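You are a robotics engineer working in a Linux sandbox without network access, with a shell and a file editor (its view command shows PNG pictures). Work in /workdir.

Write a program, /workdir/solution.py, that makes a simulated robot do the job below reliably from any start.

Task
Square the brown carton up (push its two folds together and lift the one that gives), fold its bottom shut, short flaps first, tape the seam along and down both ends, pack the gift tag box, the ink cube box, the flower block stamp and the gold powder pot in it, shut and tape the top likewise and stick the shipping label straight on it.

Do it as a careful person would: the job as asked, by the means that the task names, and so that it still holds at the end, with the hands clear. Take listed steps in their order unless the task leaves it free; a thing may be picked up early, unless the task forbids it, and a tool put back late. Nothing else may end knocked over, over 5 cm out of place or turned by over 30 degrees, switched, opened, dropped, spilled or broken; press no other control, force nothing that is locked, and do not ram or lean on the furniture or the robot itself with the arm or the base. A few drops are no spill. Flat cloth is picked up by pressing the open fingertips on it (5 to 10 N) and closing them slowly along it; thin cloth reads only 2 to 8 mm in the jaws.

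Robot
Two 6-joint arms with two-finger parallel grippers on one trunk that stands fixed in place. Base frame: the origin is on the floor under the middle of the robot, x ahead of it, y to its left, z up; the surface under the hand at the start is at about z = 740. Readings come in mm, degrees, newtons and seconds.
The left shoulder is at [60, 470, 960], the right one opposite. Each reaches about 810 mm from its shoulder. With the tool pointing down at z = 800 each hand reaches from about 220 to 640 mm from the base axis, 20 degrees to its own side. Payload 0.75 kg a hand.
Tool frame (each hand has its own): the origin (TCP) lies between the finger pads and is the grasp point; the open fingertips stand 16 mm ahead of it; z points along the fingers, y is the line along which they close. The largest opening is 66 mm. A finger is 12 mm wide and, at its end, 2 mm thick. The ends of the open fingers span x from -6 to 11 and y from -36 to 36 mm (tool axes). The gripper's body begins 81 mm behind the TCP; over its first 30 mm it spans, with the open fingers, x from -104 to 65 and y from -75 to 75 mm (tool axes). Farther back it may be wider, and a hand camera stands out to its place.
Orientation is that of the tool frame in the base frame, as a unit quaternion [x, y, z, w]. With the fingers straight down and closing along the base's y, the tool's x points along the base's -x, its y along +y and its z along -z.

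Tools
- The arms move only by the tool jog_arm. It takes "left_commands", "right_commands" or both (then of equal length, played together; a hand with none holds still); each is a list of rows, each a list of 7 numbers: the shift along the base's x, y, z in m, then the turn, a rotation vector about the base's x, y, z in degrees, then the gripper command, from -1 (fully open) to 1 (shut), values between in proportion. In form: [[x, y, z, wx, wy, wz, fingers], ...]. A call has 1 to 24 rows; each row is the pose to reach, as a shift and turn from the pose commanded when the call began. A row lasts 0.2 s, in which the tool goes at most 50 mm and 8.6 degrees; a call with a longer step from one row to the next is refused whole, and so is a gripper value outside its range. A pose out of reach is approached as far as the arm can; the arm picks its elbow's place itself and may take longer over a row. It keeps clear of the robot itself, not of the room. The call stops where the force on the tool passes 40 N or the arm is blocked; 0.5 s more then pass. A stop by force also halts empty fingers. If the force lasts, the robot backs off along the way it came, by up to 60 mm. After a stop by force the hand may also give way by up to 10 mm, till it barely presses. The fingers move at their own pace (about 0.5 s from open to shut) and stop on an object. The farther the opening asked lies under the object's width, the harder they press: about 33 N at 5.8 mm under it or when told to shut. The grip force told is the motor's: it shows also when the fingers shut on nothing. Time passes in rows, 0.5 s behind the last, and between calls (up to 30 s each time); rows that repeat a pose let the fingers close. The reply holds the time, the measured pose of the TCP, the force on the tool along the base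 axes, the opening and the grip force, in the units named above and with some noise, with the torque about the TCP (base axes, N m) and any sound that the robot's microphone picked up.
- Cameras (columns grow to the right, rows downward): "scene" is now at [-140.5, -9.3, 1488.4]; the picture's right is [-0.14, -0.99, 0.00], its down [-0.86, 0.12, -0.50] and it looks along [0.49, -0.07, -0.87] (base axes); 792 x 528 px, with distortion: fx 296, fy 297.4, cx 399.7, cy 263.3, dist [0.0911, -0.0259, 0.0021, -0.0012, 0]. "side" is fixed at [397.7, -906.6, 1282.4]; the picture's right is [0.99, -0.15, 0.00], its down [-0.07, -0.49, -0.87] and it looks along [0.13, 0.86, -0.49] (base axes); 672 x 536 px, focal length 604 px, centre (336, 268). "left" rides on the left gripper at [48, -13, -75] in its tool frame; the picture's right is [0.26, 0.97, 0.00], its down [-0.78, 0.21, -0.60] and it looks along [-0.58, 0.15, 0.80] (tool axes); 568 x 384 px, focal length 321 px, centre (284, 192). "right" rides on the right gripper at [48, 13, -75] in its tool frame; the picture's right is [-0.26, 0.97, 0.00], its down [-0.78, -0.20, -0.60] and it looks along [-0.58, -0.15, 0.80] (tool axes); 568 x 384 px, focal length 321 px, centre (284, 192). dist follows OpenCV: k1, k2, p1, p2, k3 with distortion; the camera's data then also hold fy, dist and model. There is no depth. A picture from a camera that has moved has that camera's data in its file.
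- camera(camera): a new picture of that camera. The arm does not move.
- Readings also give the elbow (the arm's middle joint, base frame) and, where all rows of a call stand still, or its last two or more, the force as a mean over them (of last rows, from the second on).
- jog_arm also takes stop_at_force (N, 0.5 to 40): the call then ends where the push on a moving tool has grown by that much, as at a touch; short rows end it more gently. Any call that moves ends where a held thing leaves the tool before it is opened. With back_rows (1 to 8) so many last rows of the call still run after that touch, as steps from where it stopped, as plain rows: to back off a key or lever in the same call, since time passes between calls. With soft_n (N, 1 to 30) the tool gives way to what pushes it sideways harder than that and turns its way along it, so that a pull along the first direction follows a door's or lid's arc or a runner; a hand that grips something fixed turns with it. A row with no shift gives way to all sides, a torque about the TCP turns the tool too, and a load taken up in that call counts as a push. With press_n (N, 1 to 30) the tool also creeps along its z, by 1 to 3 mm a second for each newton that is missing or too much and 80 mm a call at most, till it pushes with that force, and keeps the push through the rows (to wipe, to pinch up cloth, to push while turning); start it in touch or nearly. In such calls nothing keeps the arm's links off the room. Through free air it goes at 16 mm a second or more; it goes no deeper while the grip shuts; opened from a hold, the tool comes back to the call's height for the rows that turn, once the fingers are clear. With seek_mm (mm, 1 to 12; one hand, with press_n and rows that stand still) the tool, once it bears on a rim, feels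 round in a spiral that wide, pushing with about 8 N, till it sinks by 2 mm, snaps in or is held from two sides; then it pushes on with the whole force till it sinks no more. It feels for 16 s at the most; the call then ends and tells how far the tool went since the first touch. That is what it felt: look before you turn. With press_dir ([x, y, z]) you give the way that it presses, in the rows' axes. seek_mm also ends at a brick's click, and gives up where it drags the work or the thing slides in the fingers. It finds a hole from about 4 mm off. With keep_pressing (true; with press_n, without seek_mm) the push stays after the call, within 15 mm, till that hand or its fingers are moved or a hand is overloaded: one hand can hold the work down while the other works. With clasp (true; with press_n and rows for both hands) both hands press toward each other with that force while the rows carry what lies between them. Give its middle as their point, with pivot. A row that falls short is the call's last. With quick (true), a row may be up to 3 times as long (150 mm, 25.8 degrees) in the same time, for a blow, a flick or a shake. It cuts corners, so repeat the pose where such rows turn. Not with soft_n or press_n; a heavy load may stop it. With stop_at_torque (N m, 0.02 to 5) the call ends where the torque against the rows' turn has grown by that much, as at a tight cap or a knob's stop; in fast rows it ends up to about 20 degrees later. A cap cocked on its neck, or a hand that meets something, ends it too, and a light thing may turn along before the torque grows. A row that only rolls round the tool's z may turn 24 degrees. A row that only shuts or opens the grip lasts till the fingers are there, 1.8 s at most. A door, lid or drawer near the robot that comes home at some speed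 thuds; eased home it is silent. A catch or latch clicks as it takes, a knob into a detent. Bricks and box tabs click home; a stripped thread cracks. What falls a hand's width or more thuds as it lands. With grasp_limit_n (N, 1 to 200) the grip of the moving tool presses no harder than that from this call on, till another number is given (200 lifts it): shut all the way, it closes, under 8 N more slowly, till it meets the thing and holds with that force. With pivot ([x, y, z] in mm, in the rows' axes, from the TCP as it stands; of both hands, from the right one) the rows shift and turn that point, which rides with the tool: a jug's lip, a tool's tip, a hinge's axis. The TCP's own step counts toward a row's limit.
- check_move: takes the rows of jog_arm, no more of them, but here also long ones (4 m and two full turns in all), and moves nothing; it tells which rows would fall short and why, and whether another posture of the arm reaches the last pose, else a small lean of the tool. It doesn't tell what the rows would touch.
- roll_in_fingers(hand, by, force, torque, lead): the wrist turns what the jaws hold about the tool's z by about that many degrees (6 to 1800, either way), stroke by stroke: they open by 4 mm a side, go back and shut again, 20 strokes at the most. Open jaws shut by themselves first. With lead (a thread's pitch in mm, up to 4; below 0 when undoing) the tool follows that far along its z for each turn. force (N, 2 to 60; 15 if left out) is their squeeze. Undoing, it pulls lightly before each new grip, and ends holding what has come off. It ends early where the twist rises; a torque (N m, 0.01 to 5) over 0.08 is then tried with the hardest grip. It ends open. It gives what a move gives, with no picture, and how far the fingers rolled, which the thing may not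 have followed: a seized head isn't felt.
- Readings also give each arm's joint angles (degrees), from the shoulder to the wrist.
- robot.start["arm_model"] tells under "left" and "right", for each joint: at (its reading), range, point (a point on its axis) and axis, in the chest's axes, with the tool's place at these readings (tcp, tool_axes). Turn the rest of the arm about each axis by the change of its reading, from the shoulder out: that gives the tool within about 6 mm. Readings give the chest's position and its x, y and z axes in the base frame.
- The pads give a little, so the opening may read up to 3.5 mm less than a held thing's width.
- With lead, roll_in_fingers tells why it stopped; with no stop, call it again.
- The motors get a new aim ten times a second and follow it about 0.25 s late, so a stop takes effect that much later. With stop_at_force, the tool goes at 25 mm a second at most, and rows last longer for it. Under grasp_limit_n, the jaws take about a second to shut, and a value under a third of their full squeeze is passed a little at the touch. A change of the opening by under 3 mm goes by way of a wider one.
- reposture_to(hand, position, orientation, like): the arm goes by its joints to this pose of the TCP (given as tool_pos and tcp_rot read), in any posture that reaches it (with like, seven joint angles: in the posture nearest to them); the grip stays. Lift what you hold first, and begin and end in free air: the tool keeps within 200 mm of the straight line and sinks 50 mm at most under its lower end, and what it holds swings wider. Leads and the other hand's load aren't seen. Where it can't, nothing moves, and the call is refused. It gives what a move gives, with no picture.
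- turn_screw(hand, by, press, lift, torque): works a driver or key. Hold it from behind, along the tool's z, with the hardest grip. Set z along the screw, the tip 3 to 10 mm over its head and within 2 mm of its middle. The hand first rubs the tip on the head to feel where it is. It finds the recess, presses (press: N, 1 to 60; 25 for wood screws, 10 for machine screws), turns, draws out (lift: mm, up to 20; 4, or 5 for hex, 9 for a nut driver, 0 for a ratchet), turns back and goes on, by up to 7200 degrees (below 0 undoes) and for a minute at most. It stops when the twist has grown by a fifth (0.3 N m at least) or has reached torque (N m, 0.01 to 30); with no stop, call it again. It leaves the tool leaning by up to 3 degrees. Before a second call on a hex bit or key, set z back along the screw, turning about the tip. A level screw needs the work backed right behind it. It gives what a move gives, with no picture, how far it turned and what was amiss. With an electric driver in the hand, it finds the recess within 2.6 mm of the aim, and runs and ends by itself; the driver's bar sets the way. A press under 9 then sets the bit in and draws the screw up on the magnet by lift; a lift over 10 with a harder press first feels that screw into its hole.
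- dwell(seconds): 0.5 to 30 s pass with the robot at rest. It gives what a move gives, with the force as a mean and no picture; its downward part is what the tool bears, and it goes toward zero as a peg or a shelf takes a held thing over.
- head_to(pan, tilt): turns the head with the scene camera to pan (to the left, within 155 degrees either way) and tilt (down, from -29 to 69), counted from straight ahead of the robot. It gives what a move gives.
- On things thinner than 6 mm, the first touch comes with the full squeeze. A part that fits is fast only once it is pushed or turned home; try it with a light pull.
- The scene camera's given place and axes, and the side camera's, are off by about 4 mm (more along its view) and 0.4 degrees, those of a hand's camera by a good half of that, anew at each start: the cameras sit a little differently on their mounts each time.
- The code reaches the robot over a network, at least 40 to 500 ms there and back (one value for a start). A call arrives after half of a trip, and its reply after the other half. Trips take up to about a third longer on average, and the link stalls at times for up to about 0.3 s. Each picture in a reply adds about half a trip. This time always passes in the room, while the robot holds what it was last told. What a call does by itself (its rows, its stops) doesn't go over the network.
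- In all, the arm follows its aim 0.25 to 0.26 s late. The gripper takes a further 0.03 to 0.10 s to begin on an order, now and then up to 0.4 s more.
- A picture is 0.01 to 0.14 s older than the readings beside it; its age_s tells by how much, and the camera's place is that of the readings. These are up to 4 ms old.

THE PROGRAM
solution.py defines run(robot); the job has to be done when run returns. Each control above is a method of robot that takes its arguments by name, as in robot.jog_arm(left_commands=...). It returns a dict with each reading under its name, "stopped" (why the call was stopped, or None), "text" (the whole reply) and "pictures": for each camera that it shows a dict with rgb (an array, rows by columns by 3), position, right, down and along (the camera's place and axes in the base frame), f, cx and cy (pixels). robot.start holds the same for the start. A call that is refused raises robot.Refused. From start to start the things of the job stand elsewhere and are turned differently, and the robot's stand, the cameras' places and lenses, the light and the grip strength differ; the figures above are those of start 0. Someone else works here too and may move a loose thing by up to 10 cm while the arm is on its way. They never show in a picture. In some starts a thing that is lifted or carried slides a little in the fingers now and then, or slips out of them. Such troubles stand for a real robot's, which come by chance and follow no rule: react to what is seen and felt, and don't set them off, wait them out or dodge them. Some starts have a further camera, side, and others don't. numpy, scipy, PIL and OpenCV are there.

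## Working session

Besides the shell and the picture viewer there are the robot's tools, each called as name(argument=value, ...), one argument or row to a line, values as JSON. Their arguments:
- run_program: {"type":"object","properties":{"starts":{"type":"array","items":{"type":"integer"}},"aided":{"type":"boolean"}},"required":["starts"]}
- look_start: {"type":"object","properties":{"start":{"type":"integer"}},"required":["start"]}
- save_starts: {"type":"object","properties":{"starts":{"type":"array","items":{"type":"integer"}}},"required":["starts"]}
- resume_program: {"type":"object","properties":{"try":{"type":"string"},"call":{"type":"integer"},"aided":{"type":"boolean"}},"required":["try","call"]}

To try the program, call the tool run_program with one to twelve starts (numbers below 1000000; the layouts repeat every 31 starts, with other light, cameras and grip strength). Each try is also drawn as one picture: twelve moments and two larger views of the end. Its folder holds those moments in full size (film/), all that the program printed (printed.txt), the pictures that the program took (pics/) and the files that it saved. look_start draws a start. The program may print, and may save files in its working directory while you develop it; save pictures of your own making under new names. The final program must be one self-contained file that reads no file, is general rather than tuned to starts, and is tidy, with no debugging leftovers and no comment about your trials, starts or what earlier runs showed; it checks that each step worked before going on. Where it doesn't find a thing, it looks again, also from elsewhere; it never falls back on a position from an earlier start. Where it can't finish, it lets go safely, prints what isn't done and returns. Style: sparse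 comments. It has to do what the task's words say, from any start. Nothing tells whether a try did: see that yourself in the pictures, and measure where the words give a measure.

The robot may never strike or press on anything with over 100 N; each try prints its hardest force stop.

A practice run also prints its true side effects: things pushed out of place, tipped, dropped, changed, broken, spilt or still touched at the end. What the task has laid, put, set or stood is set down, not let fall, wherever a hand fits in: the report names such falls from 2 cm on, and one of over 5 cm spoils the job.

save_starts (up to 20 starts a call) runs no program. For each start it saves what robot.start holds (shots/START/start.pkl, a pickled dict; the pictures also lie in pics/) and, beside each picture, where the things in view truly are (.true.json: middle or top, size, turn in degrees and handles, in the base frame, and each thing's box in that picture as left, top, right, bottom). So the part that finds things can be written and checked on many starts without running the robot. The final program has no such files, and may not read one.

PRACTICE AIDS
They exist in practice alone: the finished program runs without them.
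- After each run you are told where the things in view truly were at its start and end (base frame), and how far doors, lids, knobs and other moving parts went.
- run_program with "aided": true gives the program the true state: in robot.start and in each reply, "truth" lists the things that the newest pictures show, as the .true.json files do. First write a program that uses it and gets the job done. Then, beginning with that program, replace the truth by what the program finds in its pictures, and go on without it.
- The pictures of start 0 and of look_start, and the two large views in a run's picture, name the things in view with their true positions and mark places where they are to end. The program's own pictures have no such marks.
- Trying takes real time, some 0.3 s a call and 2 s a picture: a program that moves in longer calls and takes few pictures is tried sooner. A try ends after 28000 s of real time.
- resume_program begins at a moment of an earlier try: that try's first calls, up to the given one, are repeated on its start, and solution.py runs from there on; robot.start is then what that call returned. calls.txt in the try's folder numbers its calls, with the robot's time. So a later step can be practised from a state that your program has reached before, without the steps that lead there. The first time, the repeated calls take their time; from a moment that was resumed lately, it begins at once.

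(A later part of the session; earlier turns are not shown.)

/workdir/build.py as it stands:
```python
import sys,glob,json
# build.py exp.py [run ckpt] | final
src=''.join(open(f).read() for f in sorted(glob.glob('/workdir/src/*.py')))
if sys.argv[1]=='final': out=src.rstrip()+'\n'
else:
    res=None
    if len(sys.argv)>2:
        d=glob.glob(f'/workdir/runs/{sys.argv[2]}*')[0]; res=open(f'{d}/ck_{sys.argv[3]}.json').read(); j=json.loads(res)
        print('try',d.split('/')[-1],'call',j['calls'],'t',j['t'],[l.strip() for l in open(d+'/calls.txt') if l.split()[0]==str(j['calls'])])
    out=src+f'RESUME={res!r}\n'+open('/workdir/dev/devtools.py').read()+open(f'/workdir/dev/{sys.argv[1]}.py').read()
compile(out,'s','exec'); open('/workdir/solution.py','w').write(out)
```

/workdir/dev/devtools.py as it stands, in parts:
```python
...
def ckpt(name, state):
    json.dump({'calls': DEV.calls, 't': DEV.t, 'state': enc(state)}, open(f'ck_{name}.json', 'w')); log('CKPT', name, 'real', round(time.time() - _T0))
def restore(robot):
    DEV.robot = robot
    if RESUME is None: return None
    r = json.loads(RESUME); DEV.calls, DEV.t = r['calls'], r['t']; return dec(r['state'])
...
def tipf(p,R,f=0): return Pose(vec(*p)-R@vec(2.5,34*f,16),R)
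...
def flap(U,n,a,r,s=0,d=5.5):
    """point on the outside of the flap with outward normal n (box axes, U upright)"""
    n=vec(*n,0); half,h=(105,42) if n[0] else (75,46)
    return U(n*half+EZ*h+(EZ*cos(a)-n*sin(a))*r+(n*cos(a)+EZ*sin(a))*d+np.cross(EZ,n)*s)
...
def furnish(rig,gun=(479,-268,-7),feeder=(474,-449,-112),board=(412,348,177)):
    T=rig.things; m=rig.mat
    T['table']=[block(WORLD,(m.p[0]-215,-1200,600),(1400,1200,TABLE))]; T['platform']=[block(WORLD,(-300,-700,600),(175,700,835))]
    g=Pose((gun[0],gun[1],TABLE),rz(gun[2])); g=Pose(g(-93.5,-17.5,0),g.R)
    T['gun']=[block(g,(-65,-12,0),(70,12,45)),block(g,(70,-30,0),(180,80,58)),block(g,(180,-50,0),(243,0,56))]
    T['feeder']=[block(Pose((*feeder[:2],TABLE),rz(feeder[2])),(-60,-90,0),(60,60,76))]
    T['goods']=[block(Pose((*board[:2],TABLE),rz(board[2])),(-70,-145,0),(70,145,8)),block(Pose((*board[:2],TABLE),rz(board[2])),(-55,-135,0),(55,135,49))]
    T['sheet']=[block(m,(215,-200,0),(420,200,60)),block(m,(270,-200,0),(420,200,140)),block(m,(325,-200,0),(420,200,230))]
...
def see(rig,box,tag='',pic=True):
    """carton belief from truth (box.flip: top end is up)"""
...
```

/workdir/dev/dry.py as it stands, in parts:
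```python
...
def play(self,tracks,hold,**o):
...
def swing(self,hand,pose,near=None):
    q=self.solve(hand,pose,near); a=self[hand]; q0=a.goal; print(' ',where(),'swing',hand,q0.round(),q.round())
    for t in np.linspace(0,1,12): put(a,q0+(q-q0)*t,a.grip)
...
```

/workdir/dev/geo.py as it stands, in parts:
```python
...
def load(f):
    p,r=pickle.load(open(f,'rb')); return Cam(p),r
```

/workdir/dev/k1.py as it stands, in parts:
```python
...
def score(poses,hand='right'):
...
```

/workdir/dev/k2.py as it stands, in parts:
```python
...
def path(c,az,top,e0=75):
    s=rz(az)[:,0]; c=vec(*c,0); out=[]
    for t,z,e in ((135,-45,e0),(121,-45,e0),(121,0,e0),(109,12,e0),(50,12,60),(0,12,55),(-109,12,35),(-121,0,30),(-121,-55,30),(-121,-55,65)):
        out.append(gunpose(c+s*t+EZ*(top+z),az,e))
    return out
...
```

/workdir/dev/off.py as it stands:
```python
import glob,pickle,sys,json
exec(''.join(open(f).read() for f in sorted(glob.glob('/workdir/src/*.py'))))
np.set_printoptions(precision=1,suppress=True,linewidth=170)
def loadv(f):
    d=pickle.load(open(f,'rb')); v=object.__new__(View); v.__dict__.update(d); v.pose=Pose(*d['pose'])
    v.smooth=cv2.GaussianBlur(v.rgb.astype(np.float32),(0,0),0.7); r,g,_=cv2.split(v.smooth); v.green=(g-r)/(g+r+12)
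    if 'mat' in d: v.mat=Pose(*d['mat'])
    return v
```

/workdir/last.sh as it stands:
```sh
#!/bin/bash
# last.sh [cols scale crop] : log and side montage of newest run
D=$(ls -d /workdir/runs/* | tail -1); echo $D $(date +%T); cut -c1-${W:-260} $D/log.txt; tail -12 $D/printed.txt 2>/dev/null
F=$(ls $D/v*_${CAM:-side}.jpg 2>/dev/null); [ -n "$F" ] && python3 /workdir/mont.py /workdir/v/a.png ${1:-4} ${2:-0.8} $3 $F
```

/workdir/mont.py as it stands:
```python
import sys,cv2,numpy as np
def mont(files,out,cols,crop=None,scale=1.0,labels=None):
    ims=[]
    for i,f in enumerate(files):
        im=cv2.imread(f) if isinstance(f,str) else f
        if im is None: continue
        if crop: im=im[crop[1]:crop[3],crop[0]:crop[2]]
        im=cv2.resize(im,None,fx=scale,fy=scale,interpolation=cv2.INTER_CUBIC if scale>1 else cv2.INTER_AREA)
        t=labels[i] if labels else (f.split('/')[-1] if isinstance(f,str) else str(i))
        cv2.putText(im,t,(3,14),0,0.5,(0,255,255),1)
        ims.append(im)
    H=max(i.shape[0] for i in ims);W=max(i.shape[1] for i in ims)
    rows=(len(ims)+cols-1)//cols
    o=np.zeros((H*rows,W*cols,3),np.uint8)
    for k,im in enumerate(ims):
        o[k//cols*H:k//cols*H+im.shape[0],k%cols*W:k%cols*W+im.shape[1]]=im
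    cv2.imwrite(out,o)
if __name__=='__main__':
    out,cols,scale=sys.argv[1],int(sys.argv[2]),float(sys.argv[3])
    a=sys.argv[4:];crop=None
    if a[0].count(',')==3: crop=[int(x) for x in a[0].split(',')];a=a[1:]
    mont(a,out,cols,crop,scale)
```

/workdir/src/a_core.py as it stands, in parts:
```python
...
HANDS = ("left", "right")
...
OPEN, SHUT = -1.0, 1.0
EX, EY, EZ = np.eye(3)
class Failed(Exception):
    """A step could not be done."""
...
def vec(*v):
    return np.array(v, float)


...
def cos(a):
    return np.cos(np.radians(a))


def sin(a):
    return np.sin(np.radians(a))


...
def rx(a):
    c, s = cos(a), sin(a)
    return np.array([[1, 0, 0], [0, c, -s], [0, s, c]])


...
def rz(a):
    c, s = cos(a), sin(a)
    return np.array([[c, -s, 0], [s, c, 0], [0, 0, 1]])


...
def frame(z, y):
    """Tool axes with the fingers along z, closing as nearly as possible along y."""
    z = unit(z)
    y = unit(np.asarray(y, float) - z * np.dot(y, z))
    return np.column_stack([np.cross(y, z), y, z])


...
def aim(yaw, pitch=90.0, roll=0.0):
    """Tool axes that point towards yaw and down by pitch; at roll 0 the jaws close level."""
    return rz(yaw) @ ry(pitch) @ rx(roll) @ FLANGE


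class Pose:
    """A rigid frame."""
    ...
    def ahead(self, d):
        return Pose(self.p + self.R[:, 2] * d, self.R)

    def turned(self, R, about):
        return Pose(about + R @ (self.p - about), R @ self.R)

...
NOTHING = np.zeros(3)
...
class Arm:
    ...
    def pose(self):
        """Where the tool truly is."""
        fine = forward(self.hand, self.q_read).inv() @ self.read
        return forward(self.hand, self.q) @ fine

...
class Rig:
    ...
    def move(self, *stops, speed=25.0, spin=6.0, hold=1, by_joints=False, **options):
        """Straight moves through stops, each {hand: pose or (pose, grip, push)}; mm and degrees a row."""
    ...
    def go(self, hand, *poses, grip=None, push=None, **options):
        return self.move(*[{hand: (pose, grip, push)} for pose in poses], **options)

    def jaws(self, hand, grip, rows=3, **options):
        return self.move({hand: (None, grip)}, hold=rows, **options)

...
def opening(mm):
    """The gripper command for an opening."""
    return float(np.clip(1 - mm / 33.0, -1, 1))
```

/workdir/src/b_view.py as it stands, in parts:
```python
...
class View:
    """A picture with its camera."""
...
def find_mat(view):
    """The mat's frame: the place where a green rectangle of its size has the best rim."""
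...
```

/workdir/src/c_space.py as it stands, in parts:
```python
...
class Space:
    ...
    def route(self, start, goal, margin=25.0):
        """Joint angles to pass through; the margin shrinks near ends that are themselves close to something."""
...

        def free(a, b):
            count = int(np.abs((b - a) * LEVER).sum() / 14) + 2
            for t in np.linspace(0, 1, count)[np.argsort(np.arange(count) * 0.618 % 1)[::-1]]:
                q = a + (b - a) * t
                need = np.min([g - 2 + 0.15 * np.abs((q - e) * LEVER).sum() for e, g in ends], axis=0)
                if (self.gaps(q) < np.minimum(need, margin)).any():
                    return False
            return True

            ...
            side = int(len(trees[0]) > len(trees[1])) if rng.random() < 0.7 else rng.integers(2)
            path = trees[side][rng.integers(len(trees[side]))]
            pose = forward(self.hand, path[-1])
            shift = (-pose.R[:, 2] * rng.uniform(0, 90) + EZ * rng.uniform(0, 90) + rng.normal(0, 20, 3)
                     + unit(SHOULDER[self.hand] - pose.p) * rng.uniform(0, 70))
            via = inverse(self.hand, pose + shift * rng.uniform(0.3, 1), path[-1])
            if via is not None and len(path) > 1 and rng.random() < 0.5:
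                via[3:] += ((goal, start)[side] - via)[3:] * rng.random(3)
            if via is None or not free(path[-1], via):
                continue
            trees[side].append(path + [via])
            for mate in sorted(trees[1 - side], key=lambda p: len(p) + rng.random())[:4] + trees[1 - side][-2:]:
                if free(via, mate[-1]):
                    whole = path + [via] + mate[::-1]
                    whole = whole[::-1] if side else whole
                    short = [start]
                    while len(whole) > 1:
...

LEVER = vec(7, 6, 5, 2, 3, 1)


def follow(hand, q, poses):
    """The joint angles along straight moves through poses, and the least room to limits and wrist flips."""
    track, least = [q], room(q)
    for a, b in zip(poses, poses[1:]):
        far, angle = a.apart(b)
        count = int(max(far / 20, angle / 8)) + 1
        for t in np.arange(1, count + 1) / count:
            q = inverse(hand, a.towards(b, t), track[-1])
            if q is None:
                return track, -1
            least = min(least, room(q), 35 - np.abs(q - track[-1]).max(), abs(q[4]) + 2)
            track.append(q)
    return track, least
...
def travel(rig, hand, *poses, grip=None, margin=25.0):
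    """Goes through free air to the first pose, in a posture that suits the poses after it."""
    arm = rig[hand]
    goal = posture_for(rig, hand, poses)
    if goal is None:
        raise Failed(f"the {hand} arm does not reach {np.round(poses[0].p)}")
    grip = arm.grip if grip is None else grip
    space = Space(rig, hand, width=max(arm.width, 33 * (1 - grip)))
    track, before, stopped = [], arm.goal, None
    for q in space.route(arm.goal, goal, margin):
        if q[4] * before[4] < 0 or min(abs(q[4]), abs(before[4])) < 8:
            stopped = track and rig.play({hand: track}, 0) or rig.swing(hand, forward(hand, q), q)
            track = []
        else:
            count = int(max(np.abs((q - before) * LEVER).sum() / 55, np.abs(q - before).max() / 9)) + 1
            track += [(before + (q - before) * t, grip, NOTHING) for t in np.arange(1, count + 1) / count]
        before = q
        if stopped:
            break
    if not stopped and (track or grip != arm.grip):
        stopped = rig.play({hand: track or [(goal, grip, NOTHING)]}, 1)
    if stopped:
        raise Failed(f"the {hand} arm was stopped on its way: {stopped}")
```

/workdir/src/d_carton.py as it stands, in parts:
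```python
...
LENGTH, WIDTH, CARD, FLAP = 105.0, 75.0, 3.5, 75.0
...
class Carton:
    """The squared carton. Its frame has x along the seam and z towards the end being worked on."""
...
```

resume_program(
  try="035_start1",
  call=154,
  aided=true,
)

```text
start 1: the program ran to its end; ended at 250 s after 25 calls; force stops 1, the hardest at 40 N; side effects: wc carton front bottom is still touched; wc carton back bottom is still touched; picture: runs/037_start1/film.png
truly, at the start (base frame, mm): brown carton middle [486.0, 75.0, 742.0], turned -84.0 degrees; gift tag box middle [414.0, 386.0, 763.0], turned 177.0 degrees; brown carton inside top [446.0, 71.0, 818.0], turned -84.0 degrees; ink cube box middle [417.0, 456.0, 761.0], turned 177.0 degrees; flower block stamp middle [410.0, 312.0, 761.0], turned 177.0 degrees; gold powder pot middle [407.0, 240.0, 768.0], turned 177.0 degrees; shipping label middle [450.0, -440.0, 815.0], turned -112.0 degrees; brown carton back bottom flap middle [417.0, -82.0, 751.0], turned to 0.0 degrees (shut 90.0, open 0.0); brown carton right bottom flap middle [424.0, -112.0, 744.0], turned to -0.0 degrees (shut 90.0, open 0.0); brown carton front bottom flap middle [402.0, 67.0, 742.0], turned to 0.0 degrees (shut 90.0, open 0.0); brown carton left bottom flap middle [403.0, 97.0, 748.0], turned to 0.0 degrees (shut 90.0, open 0.0); brown carton back wall middle [500.0, -74.0, 751.0], turned to 178.0 degrees (shut 90.0, open 0.0); brown carton right wall middle [503.0, -104.0, 744.0], turned to 2.0 degrees (shut 90.0, open 0.0); brown carton left wall middle [483.0, 105.0, 748.0], turned to 2.0 degrees (shut 90.0, open 0.0); brown carton back top flap middle [584.0, -66.0, 751.0], turned to 0.0 degrees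 (shut 90.0, open 0.0); order board middle [412.0, 348.0, 744.0], turned 177.0 degrees
truly, at the end (base frame, mm): brown carton middle [364.0, 83.0, 865.0], turned -82.0 degrees; gift tag box middle [414.0, 386.0, 763.0], turned 177.0 degrees; brown carton inside top [439.0, 96.0, 906.0], turned -82.0 degrees; ink cube box middle [417.0, 456.0, 761.0], turned 177.0 degrees; flower block stamp middle [410.0, 312.0, 761.0], turned 177.0 degrees; gold powder pot middle [407.0, 240.0, 768.0], turned 177.0 degrees; shipping label middle [450.0, -440.0, 815.0], turned -112.0 degrees; brown carton front bottom flap middle [363.0, 86.0, 948.0], turned to 3.0 degrees (shut 90.0, open 0.0); brown carton back bottom flap middle [511.0, 104.0, 952.0], turned to 4.3 degrees (shut 90.0, open 0.0); brown carton left bottom flap middle [427.0, 167.0, 925.0], turned to 60.1 degrees (shut 90.0, open 0.0); brown carton back wall middle [516.0, 103.0, 868.0], turned to 91.4 degrees (shut 90.0, open 0.0); brown carton right bottom flap middle [450.0, 24.0, 923.0], turned to 70.9 degrees (shut 90.0, open 0.0); brown carton left wall middle [424.0, 199.0, 863.0], turned to 88.6 degrees (shut 90.0, open 0.0); brown carton right wall middle [456.0, -13.0, 870.0], turned to 88.6 degrees (shut 90.0, open 0.0); brown carton front top flap middle [366.0, 81.0, 781.0], turned to 0.5 degrees (shut 90.0, open 0.0); brown carton back top flap middle [518.0, 100.0, 784.0], turned to -0.0 degrees (shut 90.0, open 0.0)
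truly, parts that move: brown carton back bottom flap turns from 90 (shut) to 0 (open) degrees: 0 at the start, -0.7 to 6.7 on the way, 4.3 at the end; brown carton right bottom flap turns from 90 (shut) to 0 (open) degrees: -0 at the start, -0 to 93.2 on the way, 70.9 at the end; brown carton front bottom flap turns from 90 (shut) to 0 (open) degrees: 0 at the start, -1.3 to 4.4 on the way, 3 at the end; brown carton left bottom flap turns from 90 (shut) to 0 (open) degrees: 0 at the start, 0 to 60.1 on the way, 60.1 at the end; brown carton back wall turns from 90 (shut) to 0 (open) degrees: 178 at the start, 90.7 to 178 on the way, 91.4 at the end; brown carton right wall turns from 90 (shut) to 0 (open) degrees: 2 at the start, 2 to 89.2 on the way, 88.6 at the end; brown carton left wall turns from 90 (shut) to 0 (open) degrees: 2 at the start, 2 to 89.2 on the way, 88.6 at the end; brown carton back top flap turns from 90 (shut) to 0 (open) degrees: 0 at the start, 0 to 1.1 on the way, -0 at the end
```

```bash
cd /workdir && ./last.sh 4 0.7 100,0,520,420
```

```text
/workdir/runs/037_start1 18:50:38
[157 221s]  th87 B[60 72 -1 -1] T[0 -0 ? ? box [442.   64.  861.2] y-91 [0.0, 0.0, 1.0] | le[-0.8 -2.2 -0. ] F[-6  6 -3] re[-0.7 -0.1  1.2] F[ 8  5 -3]
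[164 237s]  th87 B[60 72 -1 -1] T[? ? 1 1 box [442.   64.  861.2] y-91 [-0.0, -0.0, 1.0] | le[ 0.2  0.9 -0.1] F[-15   6   0] re[1.3 2.  1. ] F[-1 -4  1]
[167 240s] 5 th88 B[60 72 2 3] T[? ? 1 1 box [437.   64.2 861.5] y-88 [-0.0, 0.0, 1.0] | le[ 1.4  3.2 -0. ] F[17 -6 -1] re[-3.2  1.8  0.9] F[ -6 -10   2]
[170 242s] 20 th89 B[60 72 4 6] T[? ? 1 1 box [436.   72.  861.4] y-88 [-0.0, 0.0, 1.0] | le[12.6 12.2  1.5] F[24 -2  0] re[-17.3   9.2   2.7] F[-15 -13   3]
[173 245s] 35 th89 B[60 72 4 7] T[? ? 2 1 box [435.4  82.1 861.7] y-85 [-0.0, 0.01, 1.0] | le[26.3 25.4  8.3] F[34  4  2] re[-32.6  17.3   8.7] F[-25 -19   7]
[176 247s] 50 th89 B[60 72 4 7] T[? ? 2 1 box [437.2  88.6 864.8] y-84 [-0.01, 0.04, 1.0] | le[40.7 37.6 19.7] F[38  8  7] re[-44.4  26.   20. ] F[-30 -20  13]
[177 249s]   text: stops so far: 1, the hardest at 40 N
[177 249s]   text: stopped in row 2 (left hand): the force on the tool passed its limit at 40 N (the readings are from after the stop); the commanded pose is now the measured one
[179 249s] 70 th89 B[60 71 3 4] T[? ? 0 -0 box [439.9  92.9 866.3] y-82 [-0.03, 0.03, 1.0] | le[0.2 0.1 0. ] F[-8  4  0] re[-0.2 -0.3  0.2] F[0 1 1]
[179 249s] CKPT d real 49
```

View /workdir/v/a.png

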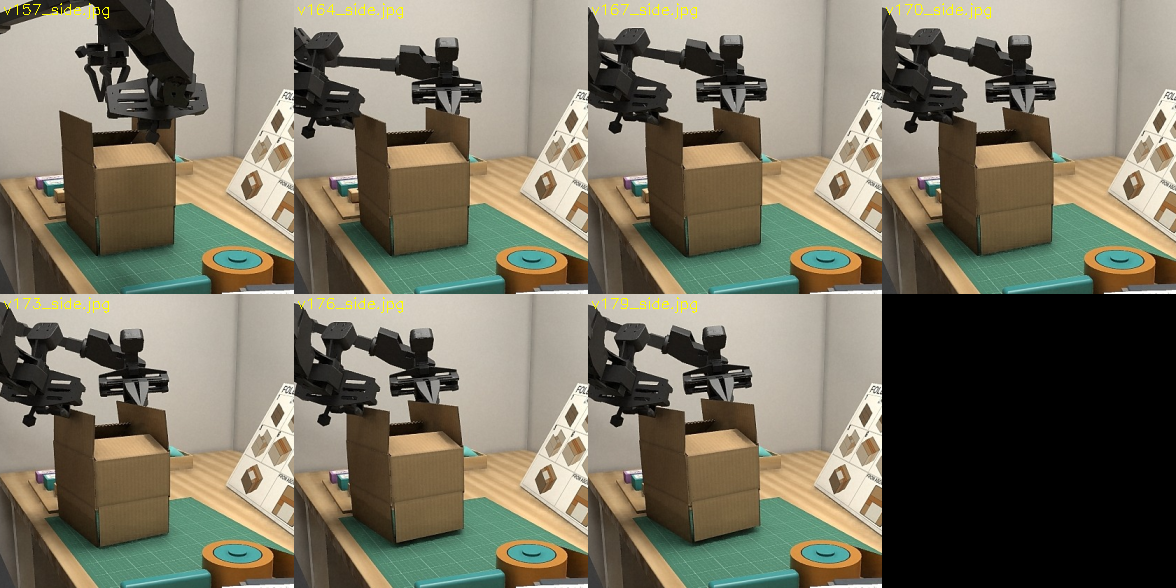

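```bash
cd /workdir && cat > dev/f14.py <<'E'
def run(robot):
    S=restore(robot); rig=S['rig']; L=rig['left']; R=rig['right']; furnish(rig)
    box=S['box']=rig.things['carton']=Carton(Pose((441.2,61.5,861),rz(-91))); box.flaps[(1,0),1]=box.flaps[(-1,0),1]=95
    U=box.pose; A=lambda x,z,p=90: tipf(U(x,0,z),aim(-1,90,0)).turned(rx(p-90),U(x,0,z))
    rig.go('left',A(1,34),speed=5)
    fr=lambda a,r=62,p=25: tipf(box.flap((0,-1),a)(r,0,7),aim(30,p,0))
    travel(rig,'right',fr(-20,68),fr(20),fr(70,50,30),fr(97,45,35),grip=SHUT); see(rig,box)
    for a,r in ((0,68),(20,62),(45,55)):
        rig.go('right',fr(a,r),speed=8,push=-box.flap((0,-1),a).R[:,2]*(3 if a else 0)); see(rig,box,a)
    ckpt('d',S)
    rig.go('left',A(0,100),A(-20,135,100),A(-90,150,130),speed=15); see(rig,box)
    for a,r,p in ((70,50,30),(97,45,35)):
        rig.go('right',fr(a,r,p),speed=8,push=-box.flap((0,-1),a).R[:,2]*8); see(rig,box,a)
    ckpt('e',S)
E
python3 build.py f14 035 c; python3 dev/dry.py
```

```text
try 035_start1 call 163 t 228.0 ['163 228.6 s camera']
  run:1030 swing right [ 22.  -7. 120.  81.  49. -95.] [ 83.  10. 109.  98. -47. -73.]
  run:1032 r:other arm 9
  run:1032 r:carton 8; r:other arm 7
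CKPT dTraceback (most recent call last):
  File "/workdir/dev/dry.py", line 28, in <module>
    t=time.time(); G['run'](None); print('dry ok',round(time.time()-t,1),'s')
                   ~~~~~~~~^^^^^^
  File "solution.py", line 1034, in run
    rig.go('left',A(0,100),A(-20,135,100),A(-90,150,130),speed=15); see(rig,box)
    ~~~~~~^^^^^^^^^^^^^^^^^^^^^^^^^^^^^^^^^^^^^^^^^^^^^^^^^^^^^^^^
  File "solution.py", line 374, in go
    return self.move(*[{hand: (pose, grip, push)} for pose in poses], **options)
           ~~~~~~~~~^^^^^^^^^^^^^^^^^^^^^^^^^^^^^^^^^^^^^^^^^^^^^^^^^^^^^^^^^^^^
  File "solution.py", line 330, in move
    q = self.solve(h, start.towards(end, t), tracks[h][-1][0])
  File "solution.py", line 338, in solve
    raise Failed(f"the {hand} arm does not reach {np.round(pose.p)}")
Failed: the left arm does not reach [444.  67. 989.]
```

```bash
cd /workdir && sed -i 's/rx(p-90)/rx(90-p)/' dev/f14.py && python3 build.py f14 035 c; python3 dev/dry.py
```

```text
try 035_start1 call 163 t 228.0 ['163 228.6 s camera']
  run:1030 swing right [ 22.  -7. 120.  81.  49. -95.] [ 83.  10. 109.  98. -47. -73.]
  run:1032 r:other arm 9
  run:1032 r:carton 8; r:other arm 7
CKPT d
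  run:1036 r:carton -8
  run:1036 r:carton -13
CKPT e
dry ok 0.1 s
```

resume_program(
  try="035_start1",
  call=163,
  aided=true,
)

```text
start 1: the program ran to its end; ended at 257 s after 24 calls; force stops 0; side effects: wc carton is still touched; picture: runs/038_start1/film.png
truly, at the start (base frame, mm): brown carton middle [486.0, 75.0, 742.0], turned -84.0 degrees; gift tag box middle [414.0, 386.0, 763.0], turned 177.0 degrees; brown carton inside top [446.0, 71.0, 818.0], turned -84.0 degrees; ink cube box middle [417.0, 456.0, 761.0], turned 177.0 degrees; flower block stamp middle [410.0, 312.0, 761.0], turned 177.0 degrees; gold powder pot middle [407.0, 240.0, 768.0], turned 177.0 degrees; shipping label middle [450.0, -440.0, 815.0], turned -112.0 degrees; brown carton back bottom flap middle [417.0, -82.0, 751.0], turned to 0.0 degrees (shut 90.0, open 0.0); brown carton right bottom flap middle [424.0, -112.0, 744.0], turned to -0.0 degrees (shut 90.0, open 0.0); brown carton front bottom flap middle [402.0, 67.0, 742.0], turned to 0.0 degrees (shut 90.0, open 0.0); brown carton left bottom flap middle [403.0, 97.0, 748.0], turned to 0.0 degrees (shut 90.0, open 0.0); brown carton back wall middle [500.0, -74.0, 751.0], turned to 178.0 degrees (shut 90.0, open 0.0); brown carton right wall middle [503.0, -104.0, 744.0], turned to 2.0 degrees (shut 90.0, open 0.0); brown carton left wall middle [483.0, 105.0, 748.0], turned to 2.0 degrees (shut 90.0, open 0.0); brown carton back top flap middle [584.0, -66.0, 751.0], turned to 0.0 degrees (shut 90.0, open 0.0); order board middle [412.0, 348.0, 744.0], turned 177.0 degrees
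truly, at the end (base frame, mm): brown carton middle [489.0, 53.0, 861.0], turned -92.0 degrees; gift tag box middle [414.0, 386.0, 763.0], turned 177.0 degrees; ink cube box middle [417.0, 456.0, 761.0], turned 177.0 degrees; flower block stamp middle [410.0, 312.0, 761.0], turned 177.0 degrees; gold powder pot middle [407.0, 240.0, 768.0], turned 177.0 degrees; shipping label middle [450.0, -440.0, 815.0], turned -112.0 degrees; brown carton front bottom flap middle [494.0, 53.0, 945.0], turned to 7.8 degrees (shut 90.0, open 0.0); brown carton right bottom flap middle [564.0, -28.0, 924.0], turned to 56.3 degrees (shut 90.0, open 0.0); brown carton left bottom flap middle [566.0, 116.0, 905.0], turned to 87.5 degrees (shut 90.0, open 0.0); brown carton front top flap middle [488.0, 53.0, 778.0], turned to -1.6 degrees (shut 90.0, open 0.0); brown carton right wall middle [561.0, -60.0, 861.0], turned to 87.4 degrees (shut 90.0, open 0.0); brown carton left wall middle [569.0, 154.0, 861.0], turned to 87.4 degrees (shut 90.0, open 0.0); brown carton back bottom flap middle [642.0, 41.0, 945.0], turned to -0.7 degrees (shut 90.0, open 0.0); brown carton back wall middle [642.0, 41.0, 861.0], turned to 92.6 degrees (shut 90.0, open 0.0); brown carton right top flap middle [561.0, -60.0, 782.0], turned to -0.0 degrees (shut 90.0, open 0.0); brown carton left top flap middle [569.0, 154.0, 782.0], turned to 0.0 degrees (shut 90.0, open 0.0)
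truly, parts that move: brown carton back bottom flap turns from 90 (shut) to 0 (open) degrees: 0 at the start, -0.7 to 0 on the way, -0.7 at the end; brown carton right bottom flap turns from 90 (shut) to 0 (open) degrees: -0 at the start, -0 to 96 on the way, 56.3 at the end; brown carton front bottom flap turns from 90 (shut) to 0 (open) degrees: 0 at the start, -1.3 to 21.7 on the way, 7.8 at the end; brown carton left bottom flap turns from 90 (shut) to 0 (open) degrees: 0 at the start, 0 to 97.2 on the way, 87.5 at the end; brown carton back wall turns from 90 (shut) to 0 (open) degrees: 178 at the start, 92.6 to 178 on the way, 92.6 at the end; brown carton right wall turns from 90 (shut) to 0 (open) degrees: 2 at the start, 2 to 87.4 on the way, 87.4 at the end; brown carton left wall turns from 90 (shut) to 0 (open) degrees: 2 at the start, 2 to 87.4 on the way, 87.4 at the end; brown carton back top flap turns from 90 (shut) to 0 (open) degrees: 0 at the start, 0 to 6 on the way, 6 at the end
```

```bash
cd /workdir && ./last.sh 4 0.7 100,0,520,420
```

```text
/workdir/runs/038_start1 18:53:13
[169 237s]  th87 B[97 90 -1 -1] T[? ? 1 0 box [442.4  54.  861.2] y-92 [-0.0, -0.0, 1.0] | le[2.7 0.9 2.6] F[-6  8  3] re[ 0.4 -2.5  0.4] F[-3 -9  2]
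[172 240s] 0 th87 B[97 90 -1 -1] T[? ? 1 0 box [442.6  54.  861.2] y-93 [-0.0, -0.0, 1.0] | le[2.7 0.7 2.5] F[-5  7  5] re[ 0.2 -0.7  0.8] F[-1  0 -5]
[175 242s] 20 th87 B[97 90 11 -1] T[? ? -0 2 box [444.7  53.7 861.2] y-93 [0.0, 0.0, 1.0] | le[3.  0.7 2.5] F[-3  6  2] re[-0.2  0.9  4.1] F[-7 -9  4]
[178 245s] 45 th87 B[97 89 22 -1] T[? ? -2 6 box [452.1  53.5 861.2] y-93 [0.0, 0.0, 1.0] | le[3.9 1.2 2.5] F[-2  5  3] re[-4.9  3.7  8.9] F[-8 -8  7]
[178 245s] CKPT d real 50
[181 250s]  th87 B[88 56 8 -1] T[? -0 -2 ? box [475.9  49.  861.2] y-93 [0.0, 0.0, 1.0] | le[-3.   2.  -2.4] F[ 9 -5  1] re[ 2.4 -0.7  0.5] F[-2 -2  2]
[184 252s] 70 th87 B[88 56 8 -1] T[? -0 -2 ? box [521.9  46.6 861.2] y-92 [0.0, 0.0, 1.0] | le[-3.2  2.2 -2.2] F[ 8 -4  1] re[  1.3  -4.8 -11.5] F[-6 -9  2]
[187 256s] 97 th87 B[88 56 8 -1] T[0 -0 -2 ? box [565.1  47.2 861.2] y-93 [0.0, -0.0, 1.0] | le[-3.3  2.6 -2. ] F[ 6 -4  0] re[ -5.   -1.5 -14.6] F[-6 -8  2]
[187 256s] CKPT e real 71
```

View /workdir/v/a.png

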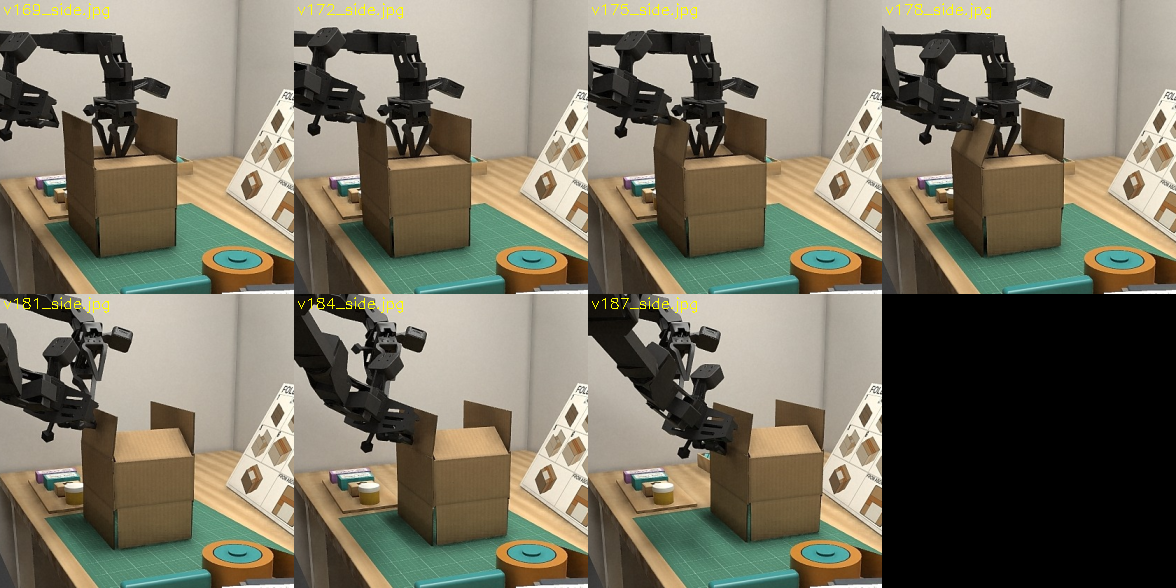

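```bash
cd /workdir && cat dev/k2.py; python3 - <<'E'
import json,glob,numpy as np,pickle
exec(open('dev/off.py').read())
for s in range(31):
    T={}
    for f in glob.glob(f'shots/{s}/pics/*.true.json'):
        d=json.load(open(f)); d=d if isinstance(d,list) else d['things']
        for t in d: T[t['name']]=t
    S=pickle.load(open(f'shots/{s}/start.pkl','rb')); m=find_mat(View(S['pictures']['scene']))
    g=lambda n:(f"{[int(v) for v in T[n]['centre'][:2]]}{T[n]['yaw']:.0f}" if n in T else '-')
    print(s,'mat',m and [int(v) for v in m.p[:2]],'c',g('brown carton'),'gun',g('teal tape gun'),'lab',g('shipping label'),'brd',g('order board'),'side' in S['pictures'])
E
```

```text
exec(open('dev/k1.py').read().split("if __name__")[0])
def path(c,az,top,e0=75):
    s=rz(az)[:,0]; c=vec(*c,0); out=[]
    for t,z,e in ((135,-45,e0),(121,-45,e0),(121,0,e0),(109,12,e0),(50,12,60),(0,12,55),(-109,12,35),(-121,0,30),(-121,-55,30),(-121,-55,65)):
        out.append(gunpose(c+s*t+EZ*(top+z),az,e))
    return out
for flip,pivot in ((0,0),(0,15),(180,0),(180,15)):
    hold=Pose((50,0,7),ry(-pivot)@aim(flip,90))
    print('flip',flip,'pivot',pivot)
    for az in (-45,-30,-15,0,10,20,30):
        row=[]
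        for c in ((430,-100),(430,-30),(430,40),(480,-100),(480,-30),(480,40),(540,-100),(540,-30),(540,40)):
            r=[score([g@hold for g in path(c,az,top)]) for top in (838,910)]
            row.append('/'.join('   -' if x is None else '   x' if x[0]<0 else f'{x[0]:3.0f}{"uf"[x[1]]}' for x in r))
        print(f'{az:4d}',' | '.join(row))
0 mat [500, -36] c [510, 61]-95 gun - lab [464, -466]-106 brd [435, 346]-30 True
1 mat [496, -28] c [486, 75]-84 gun - lab [450, -440]-112 brd [412, 348]177 True
2 mat [556, -28] c [491, 62]-102 gun - lab [565, -439]-99 brd - True
3 mat [408, 16] c - gun [419, -223]5 lab [362, -410]-69 brd [382, 407]-16 True
4 mat [456, -28] c - gun - lab [464, -445]-90 brd [406, 374]4 True
5 mat None c [414, 180]-122 gun - lab [374, -347]-95 brd [357, 498]15 True
6 mat [452, 116] c [440, 225]-90 gun [450, -140]0 lab [464, -295]-90 brd [368, 532]-178 True
7 mat [508, -32] c - gun - lab [491, -456]-89 brd - True
8 mat [444, 116] c [437, 188]-83 gun [433, -136]-4 lab [420, -302]-112 brd - True
9 mat [444, 12] c - gun [457, -230]-4 lab [446, -406]-84 brd [599, 350]-79 True
10 mat [400, 8] c - gun [419, -214]-10 lab [363, -406]-99 brd [414, 390]76 True
11 mat [452, 20] c [452, 138]-91 gun - lab [455, -386]-98 brd [574, 372]-96 True
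12 mat None c [353, 133]-103 gun - lab [361, -404]-87 brd - True
13 mat [448, 12] c [451, 120]-88 gun [421, -220]-2 lab [443, -380]-95 brd [463, 358]-111 True
14 mat None c [461, 254]-74 gun - lab [463, -317]-73 brd [508, 481]90 True
15 mat [500, 24] c [468, 118]-86 gun - lab [495, -401]-108 brd [484, 395]-89 True
16 mat [496, 12] c [503, 143]-108 gun - lab [499, -412]-82 brd [510, 438]14 True
17 mat [396, 64] c [351, 160]-79 gun - lab [395, -353]-112 brd - True
18 mat [512, -40] c [476, 60]-84 gun [470, -274]7 lab [455, -444]-80 brd - True
19 mat [456, 116] c - gun [440, -131]-2 lab [459, -313]-62 brd [427, 499]-105 True
20 mat [496, 72] c - gun - lab [460, -382]-66 brd [460, 418]-87 True
21 mat [448, 112] c [400, 215]-108 gun - lab [462, -297]-75 brd [468, 436]98 True
22 mat [448, 12] c [440, 125]-90 gun - lab [464, -395]-90 brd [374, 418]160 True
23 mat [396, 68] c [427, 197]-90 gun [416, -173]4 lab [363, -341]-83 brd - True
24 mat [496, -36] c [476, 99]-102 gun - lab [458, -474]-89 brd [492, 342]-85 True
25 mat [448, 64] c [386, 119]-25 gun [432, -177]-7 lab [421, -349]-80 brd - True
26 mat None c - gun - lab [404, -452]-111 brd [375, 401]-160 True
27 mat [512, 120] c [447, 225]-81 gun [475, -125]6 lab [454, -289]-106 brd [530, 452]93 True
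28 mat [448, 64] c [443, 176]-101 gun - lab [464, -345]-90 brd [392, 479]-168 True
29 mat [500, -36] c [487, 61]-85 gun - lab [516, -464]-113 brd [408, 351]159 True
30 mat [440, 116] c - gun [446, -157]-4 lab [395, -313]-93 brd [383, 502]175 True
```

```bash
cd /workdir && cat dev/k1.py | head -30; python3 - <<'E'
exec(open('dev/k2.py').read().split('for flip')[0])
hold=Pose((50,0,6),aim(180,90))
for az in (-55,-45,-35,-25,-15):
    row=[]
    for c in ((430,-30),(430,40),(430,80),(430,120),(470,-30),(470,40),(470,80),(470,120),(520,40),(520,80)):
        r=[score([g@hold for g in path(c,az,top)]) for top in (838,910)]
        row.append('/'.join('   -' if x is None else '   x' if x[0]<0 else f'{x[0]:3.0f}{"uf"[x[1]]}' for x in r))
    print(f'{az:4d}',' | '.join(row))
E
```

```text
exec(open('dev/off.py').read())
ROLLER_=vec(230,-37,0)
def gunpose(roller,az,e):
    R=rz(az)@ry(e)@rx(90); return Pose(vec(*roller)-R@ROLLER_,R)
def path(c,az,top):
    s=rz(az)[:,0]; c=vec(*c,0); out=[]
    for t,z,e in ((135,-55,97),(121,-55,97),(121,0,95),(109,12,85),(50,12,60),(0,12,55),(-109,12,35),(-121,0,30),(-121,-55,30),(-121,-55,65)):
        out.append(gunpose(c+s*t+EZ*(top+z),az,e))
    return out
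def score(poses,hand='right'):
    best=None
    for b in (0,1):
        qs=[];ok=True
        for a,c in zip(poses,poses[1:]):
            for t in (0,.5,1):
                f=postures(hand,a.towards(c,t))
                if not f: return None
                qs.append(f[b] if not qs else min(f,key=lambda q:np.abs(q-qs[-1]).sum()))
        qs=np.array(qs); jump=np.abs(np.diff(qs,axis=0)).max()
        m=min(min(room(q) for q in qs), np.abs(qs[:,4]).min()-10, qs[:,2].min()-25, 60-jump)
        if best is None or m>best[0]: best=(m,b,qs)
    return best
if __name__=='__main__':
  for pivot in (0,18,37):
    hold=Pose((35,0,-7),ry(-pivot)@aim(0,90))
    print('pivot',pivot,hold.R[:,2])
    for az in (-30,-15,0,15,30):
        row=[]
        for c in ((430,-50),(430,30),(430,110),(480,-50),(480,30),(480,110),(540,-50),(540,30),(540,110)):
            r=[score([g@hold for g in path(c,az,top)]) for top in (838,910)]
 -55  12f/ 20f |    -/   - |    -/   - |    -/   - |  11f/ 18f |    -/   - |    -/   - |    -/   - |    -/   - |    -/   -
 -45  22f/ 19f |  10f/ 15f |    x/  6f |    -/   - |  21f/ 17f |   9f/ 12f |    x/  5f |    -/   - |   7f/  8f |    x/   -
 -35  29f/ 21f |  20f/ 15f |  13f/ 11f |   4f/  7f |  28f/ 19f |  19f/ 13f |  12f/  9f |   3f/  4f |  17f/ 10f |  10f/  6f
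 -25  34f/ 24f |  27f/ 18f |  22f/ 14f |  16f/  9f |  30f/ 24f |  25f/ 17f |  21f/ 13f |  15f/  7f |  16f/ 16f |  11f/ 11f
 -15  30f/ 30f |  24f/ 24f |  19f/ 20f |  14f/ 16f |  23f/ 30f |  17f/ 23f |  11f/ 17f |   3f/   x |   3f/   x |    -/   -
```

```bash
cd /workdir && cat > dev/f14.py <<'E'
def edge_grip(box,n,end,angle,p=20,r=52,deep=12):
    F=box.flap(n,angle); inward=-end*box.pose.R[:,0]
    z=inward*cos(p)-F.R[:,0]*sin(p); y=np.cross(z,-F.R[:,0]*cos(p)-inward*sin(p))
    return Pose(F(r,0,CARD/2)-inward*(102-deep),frame(z,y))
def run(robot):
    S=restore(robot); rig=S['rig']; L=rig['left']; R=rig['right']; furnish(rig)
    box=S['box']=rig.things['carton']=Carton(Pose((441.2,61.5,861),rz(-91))); box.flaps[(1,0),1]=box.flaps[(-1,0),1]=95
    U=box.pose; A=lambda x,z,p=90: tipf(U(x,0,z),aim(-1,90,0)).turned(rx(90-p),U(x,0,z))
    rig.go('left',A(1,36),speed=5); see(rig,box,pic=False)
    B=lambda a: edge_grip(box,(0,1),1,a); U=box.pose
    travel(rig,'right',B(0).ahead(-45),B(0),B(40),B(80),grip=opening(40)); rig.go('right',B(0),speed=12); rig.jaws('right',SHUT); see(rig,box); box.pose=U
    rig.go('right',B(15),B(30),B(42),speed=8,push=-EZ*3); see(rig,box); box.pose=U
    ckpt('d',S)
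    rig.go('left',A(0,100),A(-20,135,100),A(-90,150,130),speed=15); see(rig,box); box.pose=U
    rig.go('right',B(55),B(70),B(85),speed=8,push=-EZ*4); see(rig,box); V=box.pose
    C=lambda a: edge_grip(box,(0,-1),-1,a)
    travel(rig,'left',C(0).ahead(-45),C(0),C(40),C(80),grip=opening(40)); rig.go('left',C(0),speed=12); rig.jaws('left',SHUT); see(rig,box); box.pose=V
    rig.go('left',*[C(a) for a in (15,30,45,60,75,85)],speed=8,push=-EZ*3); see(rig,box); box.pose=V
    ckpt('e',S)
    rig.move(*[{'left':C(a),'right':B(a)} for a in (70,58,48)],speed=8); see(rig,box); box.pose=V
    rig.move({h:(None,opening(16)) for h in HANDS},hold=3); rig.move({'left':C(48).ahead(-70),'right':B(48).ahead(-70)},speed=10); see(rig,box)
    ckpt('f',S)
E
python3 build.py f14 035 c; python3 dev/dry.py
```

```text
try 035_start1 call 163 t 228.0 ['163 228.6 s camera']
  run:1034 swing right [  32.   15.  105.   76.   42. -101.] [  18.   22.   96. -100.  -65.   68.]
CKPT d
CKPT e
CKPT f
dry ok 0.3 s
```

resume_program(
  try="035_start1",
  call=163,
  aided=true,
)

```text
start 1: the program crashed; ended at 231 s after 3 calls; force stops 0; side effects: wc carton left bottom is still touched; wc carton right bottom is still touched; picture: runs/039_start1/film.png
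truly, at the start (base frame, mm): brown carton middle [486.0, 75.0, 742.0], turned -84.0 degrees; gift tag box middle [414.0, 386.0, 763.0], turned 177.0 degrees; brown carton inside top [446.0, 71.0, 818.0], turned -84.0 degrees; ink cube box middle [417.0, 456.0, 761.0], turned 177.0 degrees; flower block stamp middle [410.0, 312.0, 761.0], turned 177.0 degrees; gold powder pot middle [407.0, 240.0, 768.0], turned 177.0 degrees; shipping label middle [450.0, -440.0, 815.0], turned -112.0 degrees; brown carton back bottom flap middle [417.0, -82.0, 751.0], turned to 0.0 degrees (shut 90.0, open 0.0); brown carton right bottom flap middle [424.0, -112.0, 744.0], turned to -0.0 degrees (shut 90.0, open 0.0); brown carton front bottom flap middle [402.0, 67.0, 742.0], turned to 0.0 degrees (shut 90.0, open 0.0); brown carton left bottom flap middle [403.0, 97.0, 748.0], turned to 0.0 degrees (shut 90.0, open 0.0); brown carton back wall middle [500.0, -74.0, 751.0], turned to 178.0 degrees (shut 90.0, open 0.0); brown carton right wall middle [503.0, -104.0, 744.0], turned to 2.0 degrees (shut 90.0, open 0.0); brown carton left wall middle [483.0, 105.0, 748.0], turned to 2.0 degrees (shut 90.0, open 0.0); brown carton back top flap middle [584.0, -66.0, 751.0], turned to 0.0 degrees (shut 90.0, open 0.0); order board middle [412.0, 348.0, 744.0], turned 177.0 degrees
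truly, at the end (base frame, mm): brown carton middle [366.0, 59.0, 861.0], turned -91.0 degrees; gift tag box middle [414.0, 386.0, 763.0], turned 177.0 degrees; brown carton inside top [442.0, 57.0, 901.0], turned -91.0 degrees; ink cube box middle [417.0, 456.0, 761.0], turned 177.0 degrees; flower block stamp middle [410.0, 312.0, 761.0], turned 177.0 degrees; gold powder pot middle [407.0, 240.0, 768.0], turned 177.0 degrees; shipping label middle [450.0, -440.0, 815.0], turned -112.0 degrees; brown carton left bottom flap middle [442.0, 123.0, 899.0], turned to 95.6 degrees (shut 90.0, open 0.0); brown carton right bottom flap middle [442.0, -15.0, 904.0], turned to 88.7 degrees (shut 90.0, open 0.0); brown carton front bottom flap middle [365.0, 59.0, 945.0], turned to -1.3 degrees (shut 90.0, open 0.0); brown carton back bottom flap middle [519.0, 49.0, 945.0], turned to -0.7 degrees (shut 90.0, open 0.0); brown carton back wall middle [519.0, 49.0, 861.0], turned to 92.6 degrees (shut 90.0, open 0.0); brown carton left wall middle [445.0, 161.0, 861.0], turned to 87.4 degrees (shut 90.0, open 0.0); brown carton right wall middle [440.0, -53.0, 861.0], turned to 87.4 degrees (shut 90.0, open 0.0); brown carton front top flap middle [366.0, 59.0, 778.0], turned to 1.1 degrees (shut 90.0, open 0.0); brown carton back top flap middle [519.0, 49.0, 778.0], turned to 0.2 degrees (shut 90.0, open 0.0)
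truly, parts that move: brown carton back bottom flap turns from 90 (shut) to 0 (open) degrees: 0 at the start, -0.7 to 0 on the way, -0.7 at the end; brown carton right bottom flap turns from 90 (shut) to 0 (open) degrees: -0 at the start, -0 to 88.7 on the way, 88.7 at the end; brown carton front bottom flap turns from 90 (shut) to 0 (open) degrees: 0 at the start, -1.3 to 0 on the way, -1.3 at the end; brown carton left bottom flap turns from 90 (shut) to 0 (open) degrees: 0 at the start, 0 to 95.6 on the way, 95.6 at the end; brown carton back wall turns from 90 (shut) to 0 (open) degrees: 178 at the start, 92.6 to 178 on the way, 92.6 at the end; brown carton right wall turns from 90 (shut) to 0 (open) degrees: 2 at the start, 2 to 87.4 on the way, 87.4 at the end; brown carton left wall turns from 90 (shut) to 0 (open) degrees: 2 at the start, 2 to 87.4 on the way, 87.4 at the end; brown carton back top flap turns from 90 (shut) to 0 (open) degrees: 0 at the start, 0 to 0.2 on the way, 0.2 at the end
Traceback (most recent call last):
  File "solution.py", line 1034, in run
    travel(rig,'right',B(0).ahead(-45),B(0),B(40),B(80),grip=opening(40)); rig.go('right',B(0),speed=12); rig.jaws('right',SHUT); see(rig,box); box.pose=U
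    ~~~~~~^^^^^^^^^^^^^^^^^^^^^^^^^^^^^^^^^^^^^^^^^^^^^^^^^^^^^^^^^^^^^^^
  File "solution.py", line 823, in travel
    stopped = track and rig.play({hand: track}, 0) or rig.swing(hand, forward(hand, q), q)
                                                      ~~~~~~~~~^^^^^^^^^^^^^^^^^^^^^^^^^^^
  File "solution.py", line 401, in swing
    reply = self.call("reposture_to", hand=hand, position=list(map(float, command.p)),
  File "solution.py", line 882, in _dcall
    try: r = _call(self, name, **args)
             ~~~~~^^^^^^^^^^^^^^^^^^^^
  File "solution.py", line 289, in call
    reply = getattr(self.robot, name)(**args)
Refused: it found no way there; nothing moved
```

```bash
cd /workdir && ./last.sh 5 0.6 100,0,520,420
```

```text
/workdir/runs/039_start1 18:56:33
[165 230s]  th87 B[96 89 -1 -1] T[? ? 1 0 box [442.1  54.  861.2] y-92 [-0.0, -0.0, 1.0] | le[2.4 0.7 2.3] F[-9 12  2] re[-2.  -1.3 -3.1] F[ 6  4 -3]
[165 230s] REFUSED reposture_to it found no way there; nothing moved
                      like=list(map(float, np.insert(motors, 2, 0))))
  File "solution.py", line 882, in _dcall
    try: r = _call(self, name, **args)
             ~~~~~^^^^^^^^^^^^^^^^^^^^
  File "solution.py", line 289, in call
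    reply = getattr(self.robot, name)(**args)
           ~~~~~~~~~~~~^^
Refused: it found no way there; nothing moved
```

View /workdir/v/a.png

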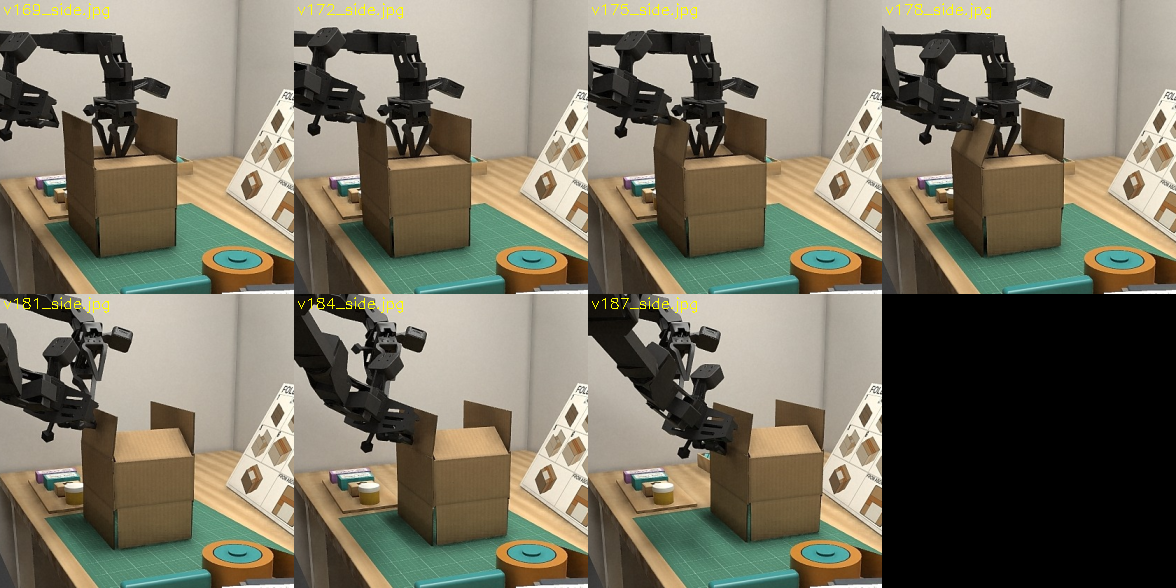

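```bash
cd /workdir && python3 - <<'E'
s=open('src/c_space.py').read()
s=s.replace('''        def free(a, b):
            count = int(np.abs((b - a) * LEVER).sum() / 14) + 2
            for t in np.linspace(0, 1, count)[np.argsort(np.arange(count) * 0.618 % 1)[::-1]]:
                q = a + (b - a) * t
''','''        def free(a, b):
            way = joint_line(a, b, 14)
            for q in way[np.argsort(-np.arange(len(way)) * 0.618 % 1)]:
''')
s=s.replace("if via is None or not free(path[-1], via):","if via is None or abs(via[4]) < 12 or not free(path[-1], via):")
s=s.replace('''LEVER = vec(7, 6, 5, 2, 3, 1)
''','''LEVER = vec(7, 6, 5, 2, 3, 1)


def joint_line(a, b, step):
    """Joint angles from a to b; where the wrist passes through straight, the other joints wait."""
    corners = [a, b]
    if a[4] * b[4] < 0:
        middle = a + (b - a) * a[4] / (a[4] - b[4])
        corners[1:1] = [middle + np.eye(6)[4] * 11 * np.sign(end[4]) for end in (a, b)]
    out = []
    for a, b in zip(corners, corners[1:]):
        count = int(max(np.abs((b - a) * LEVER).sum() / step, np.abs(b - a).max() / 8)) + 1
        out += [a + (b - a) * t for t in np.arange(1, count + 1) / count]
    return np.array(out)
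''')
i=s.index("    track, before, stopped = [], arm.goal, None"); j=s.index("    if stopped:\n        raise Failed(f\"the {hand} arm was stopped")
s=s[:i]+'''    route = [arm.goal] + space.route(arm.goal, goal, margin)
    arm.trim = np.zeros(6)
    stopped = rig.play({hand: [(q, grip, NOTHING) for a, b in zip(route, route[1:]) for q in joint_line(a, b, 55)]}, 1)
    if not stopped and np.abs(arm.q - goal).max() > 20:
        stopped = rig.swing(hand, poses[0], goal)
'''+s[j:]
open('src/c_space.py','w').write(s)
E
sed -i 's/^F=$(ls/rm -f \/workdir\/v\/a.png; F=$(ls/' last.sh; sed -i 's/tail -12 $D/tail -4 $D/' last.sh; python3 build.py f14 035 c; python3 dev/dry.py
```

```text
try 035_start1 call 163 t 228.0 ['163 228.6 s camera']
  run:1038 r:room 34 q4 4 step 8
CKPT d
CKPT e
CKPT f
dry ok 0.3 s
```

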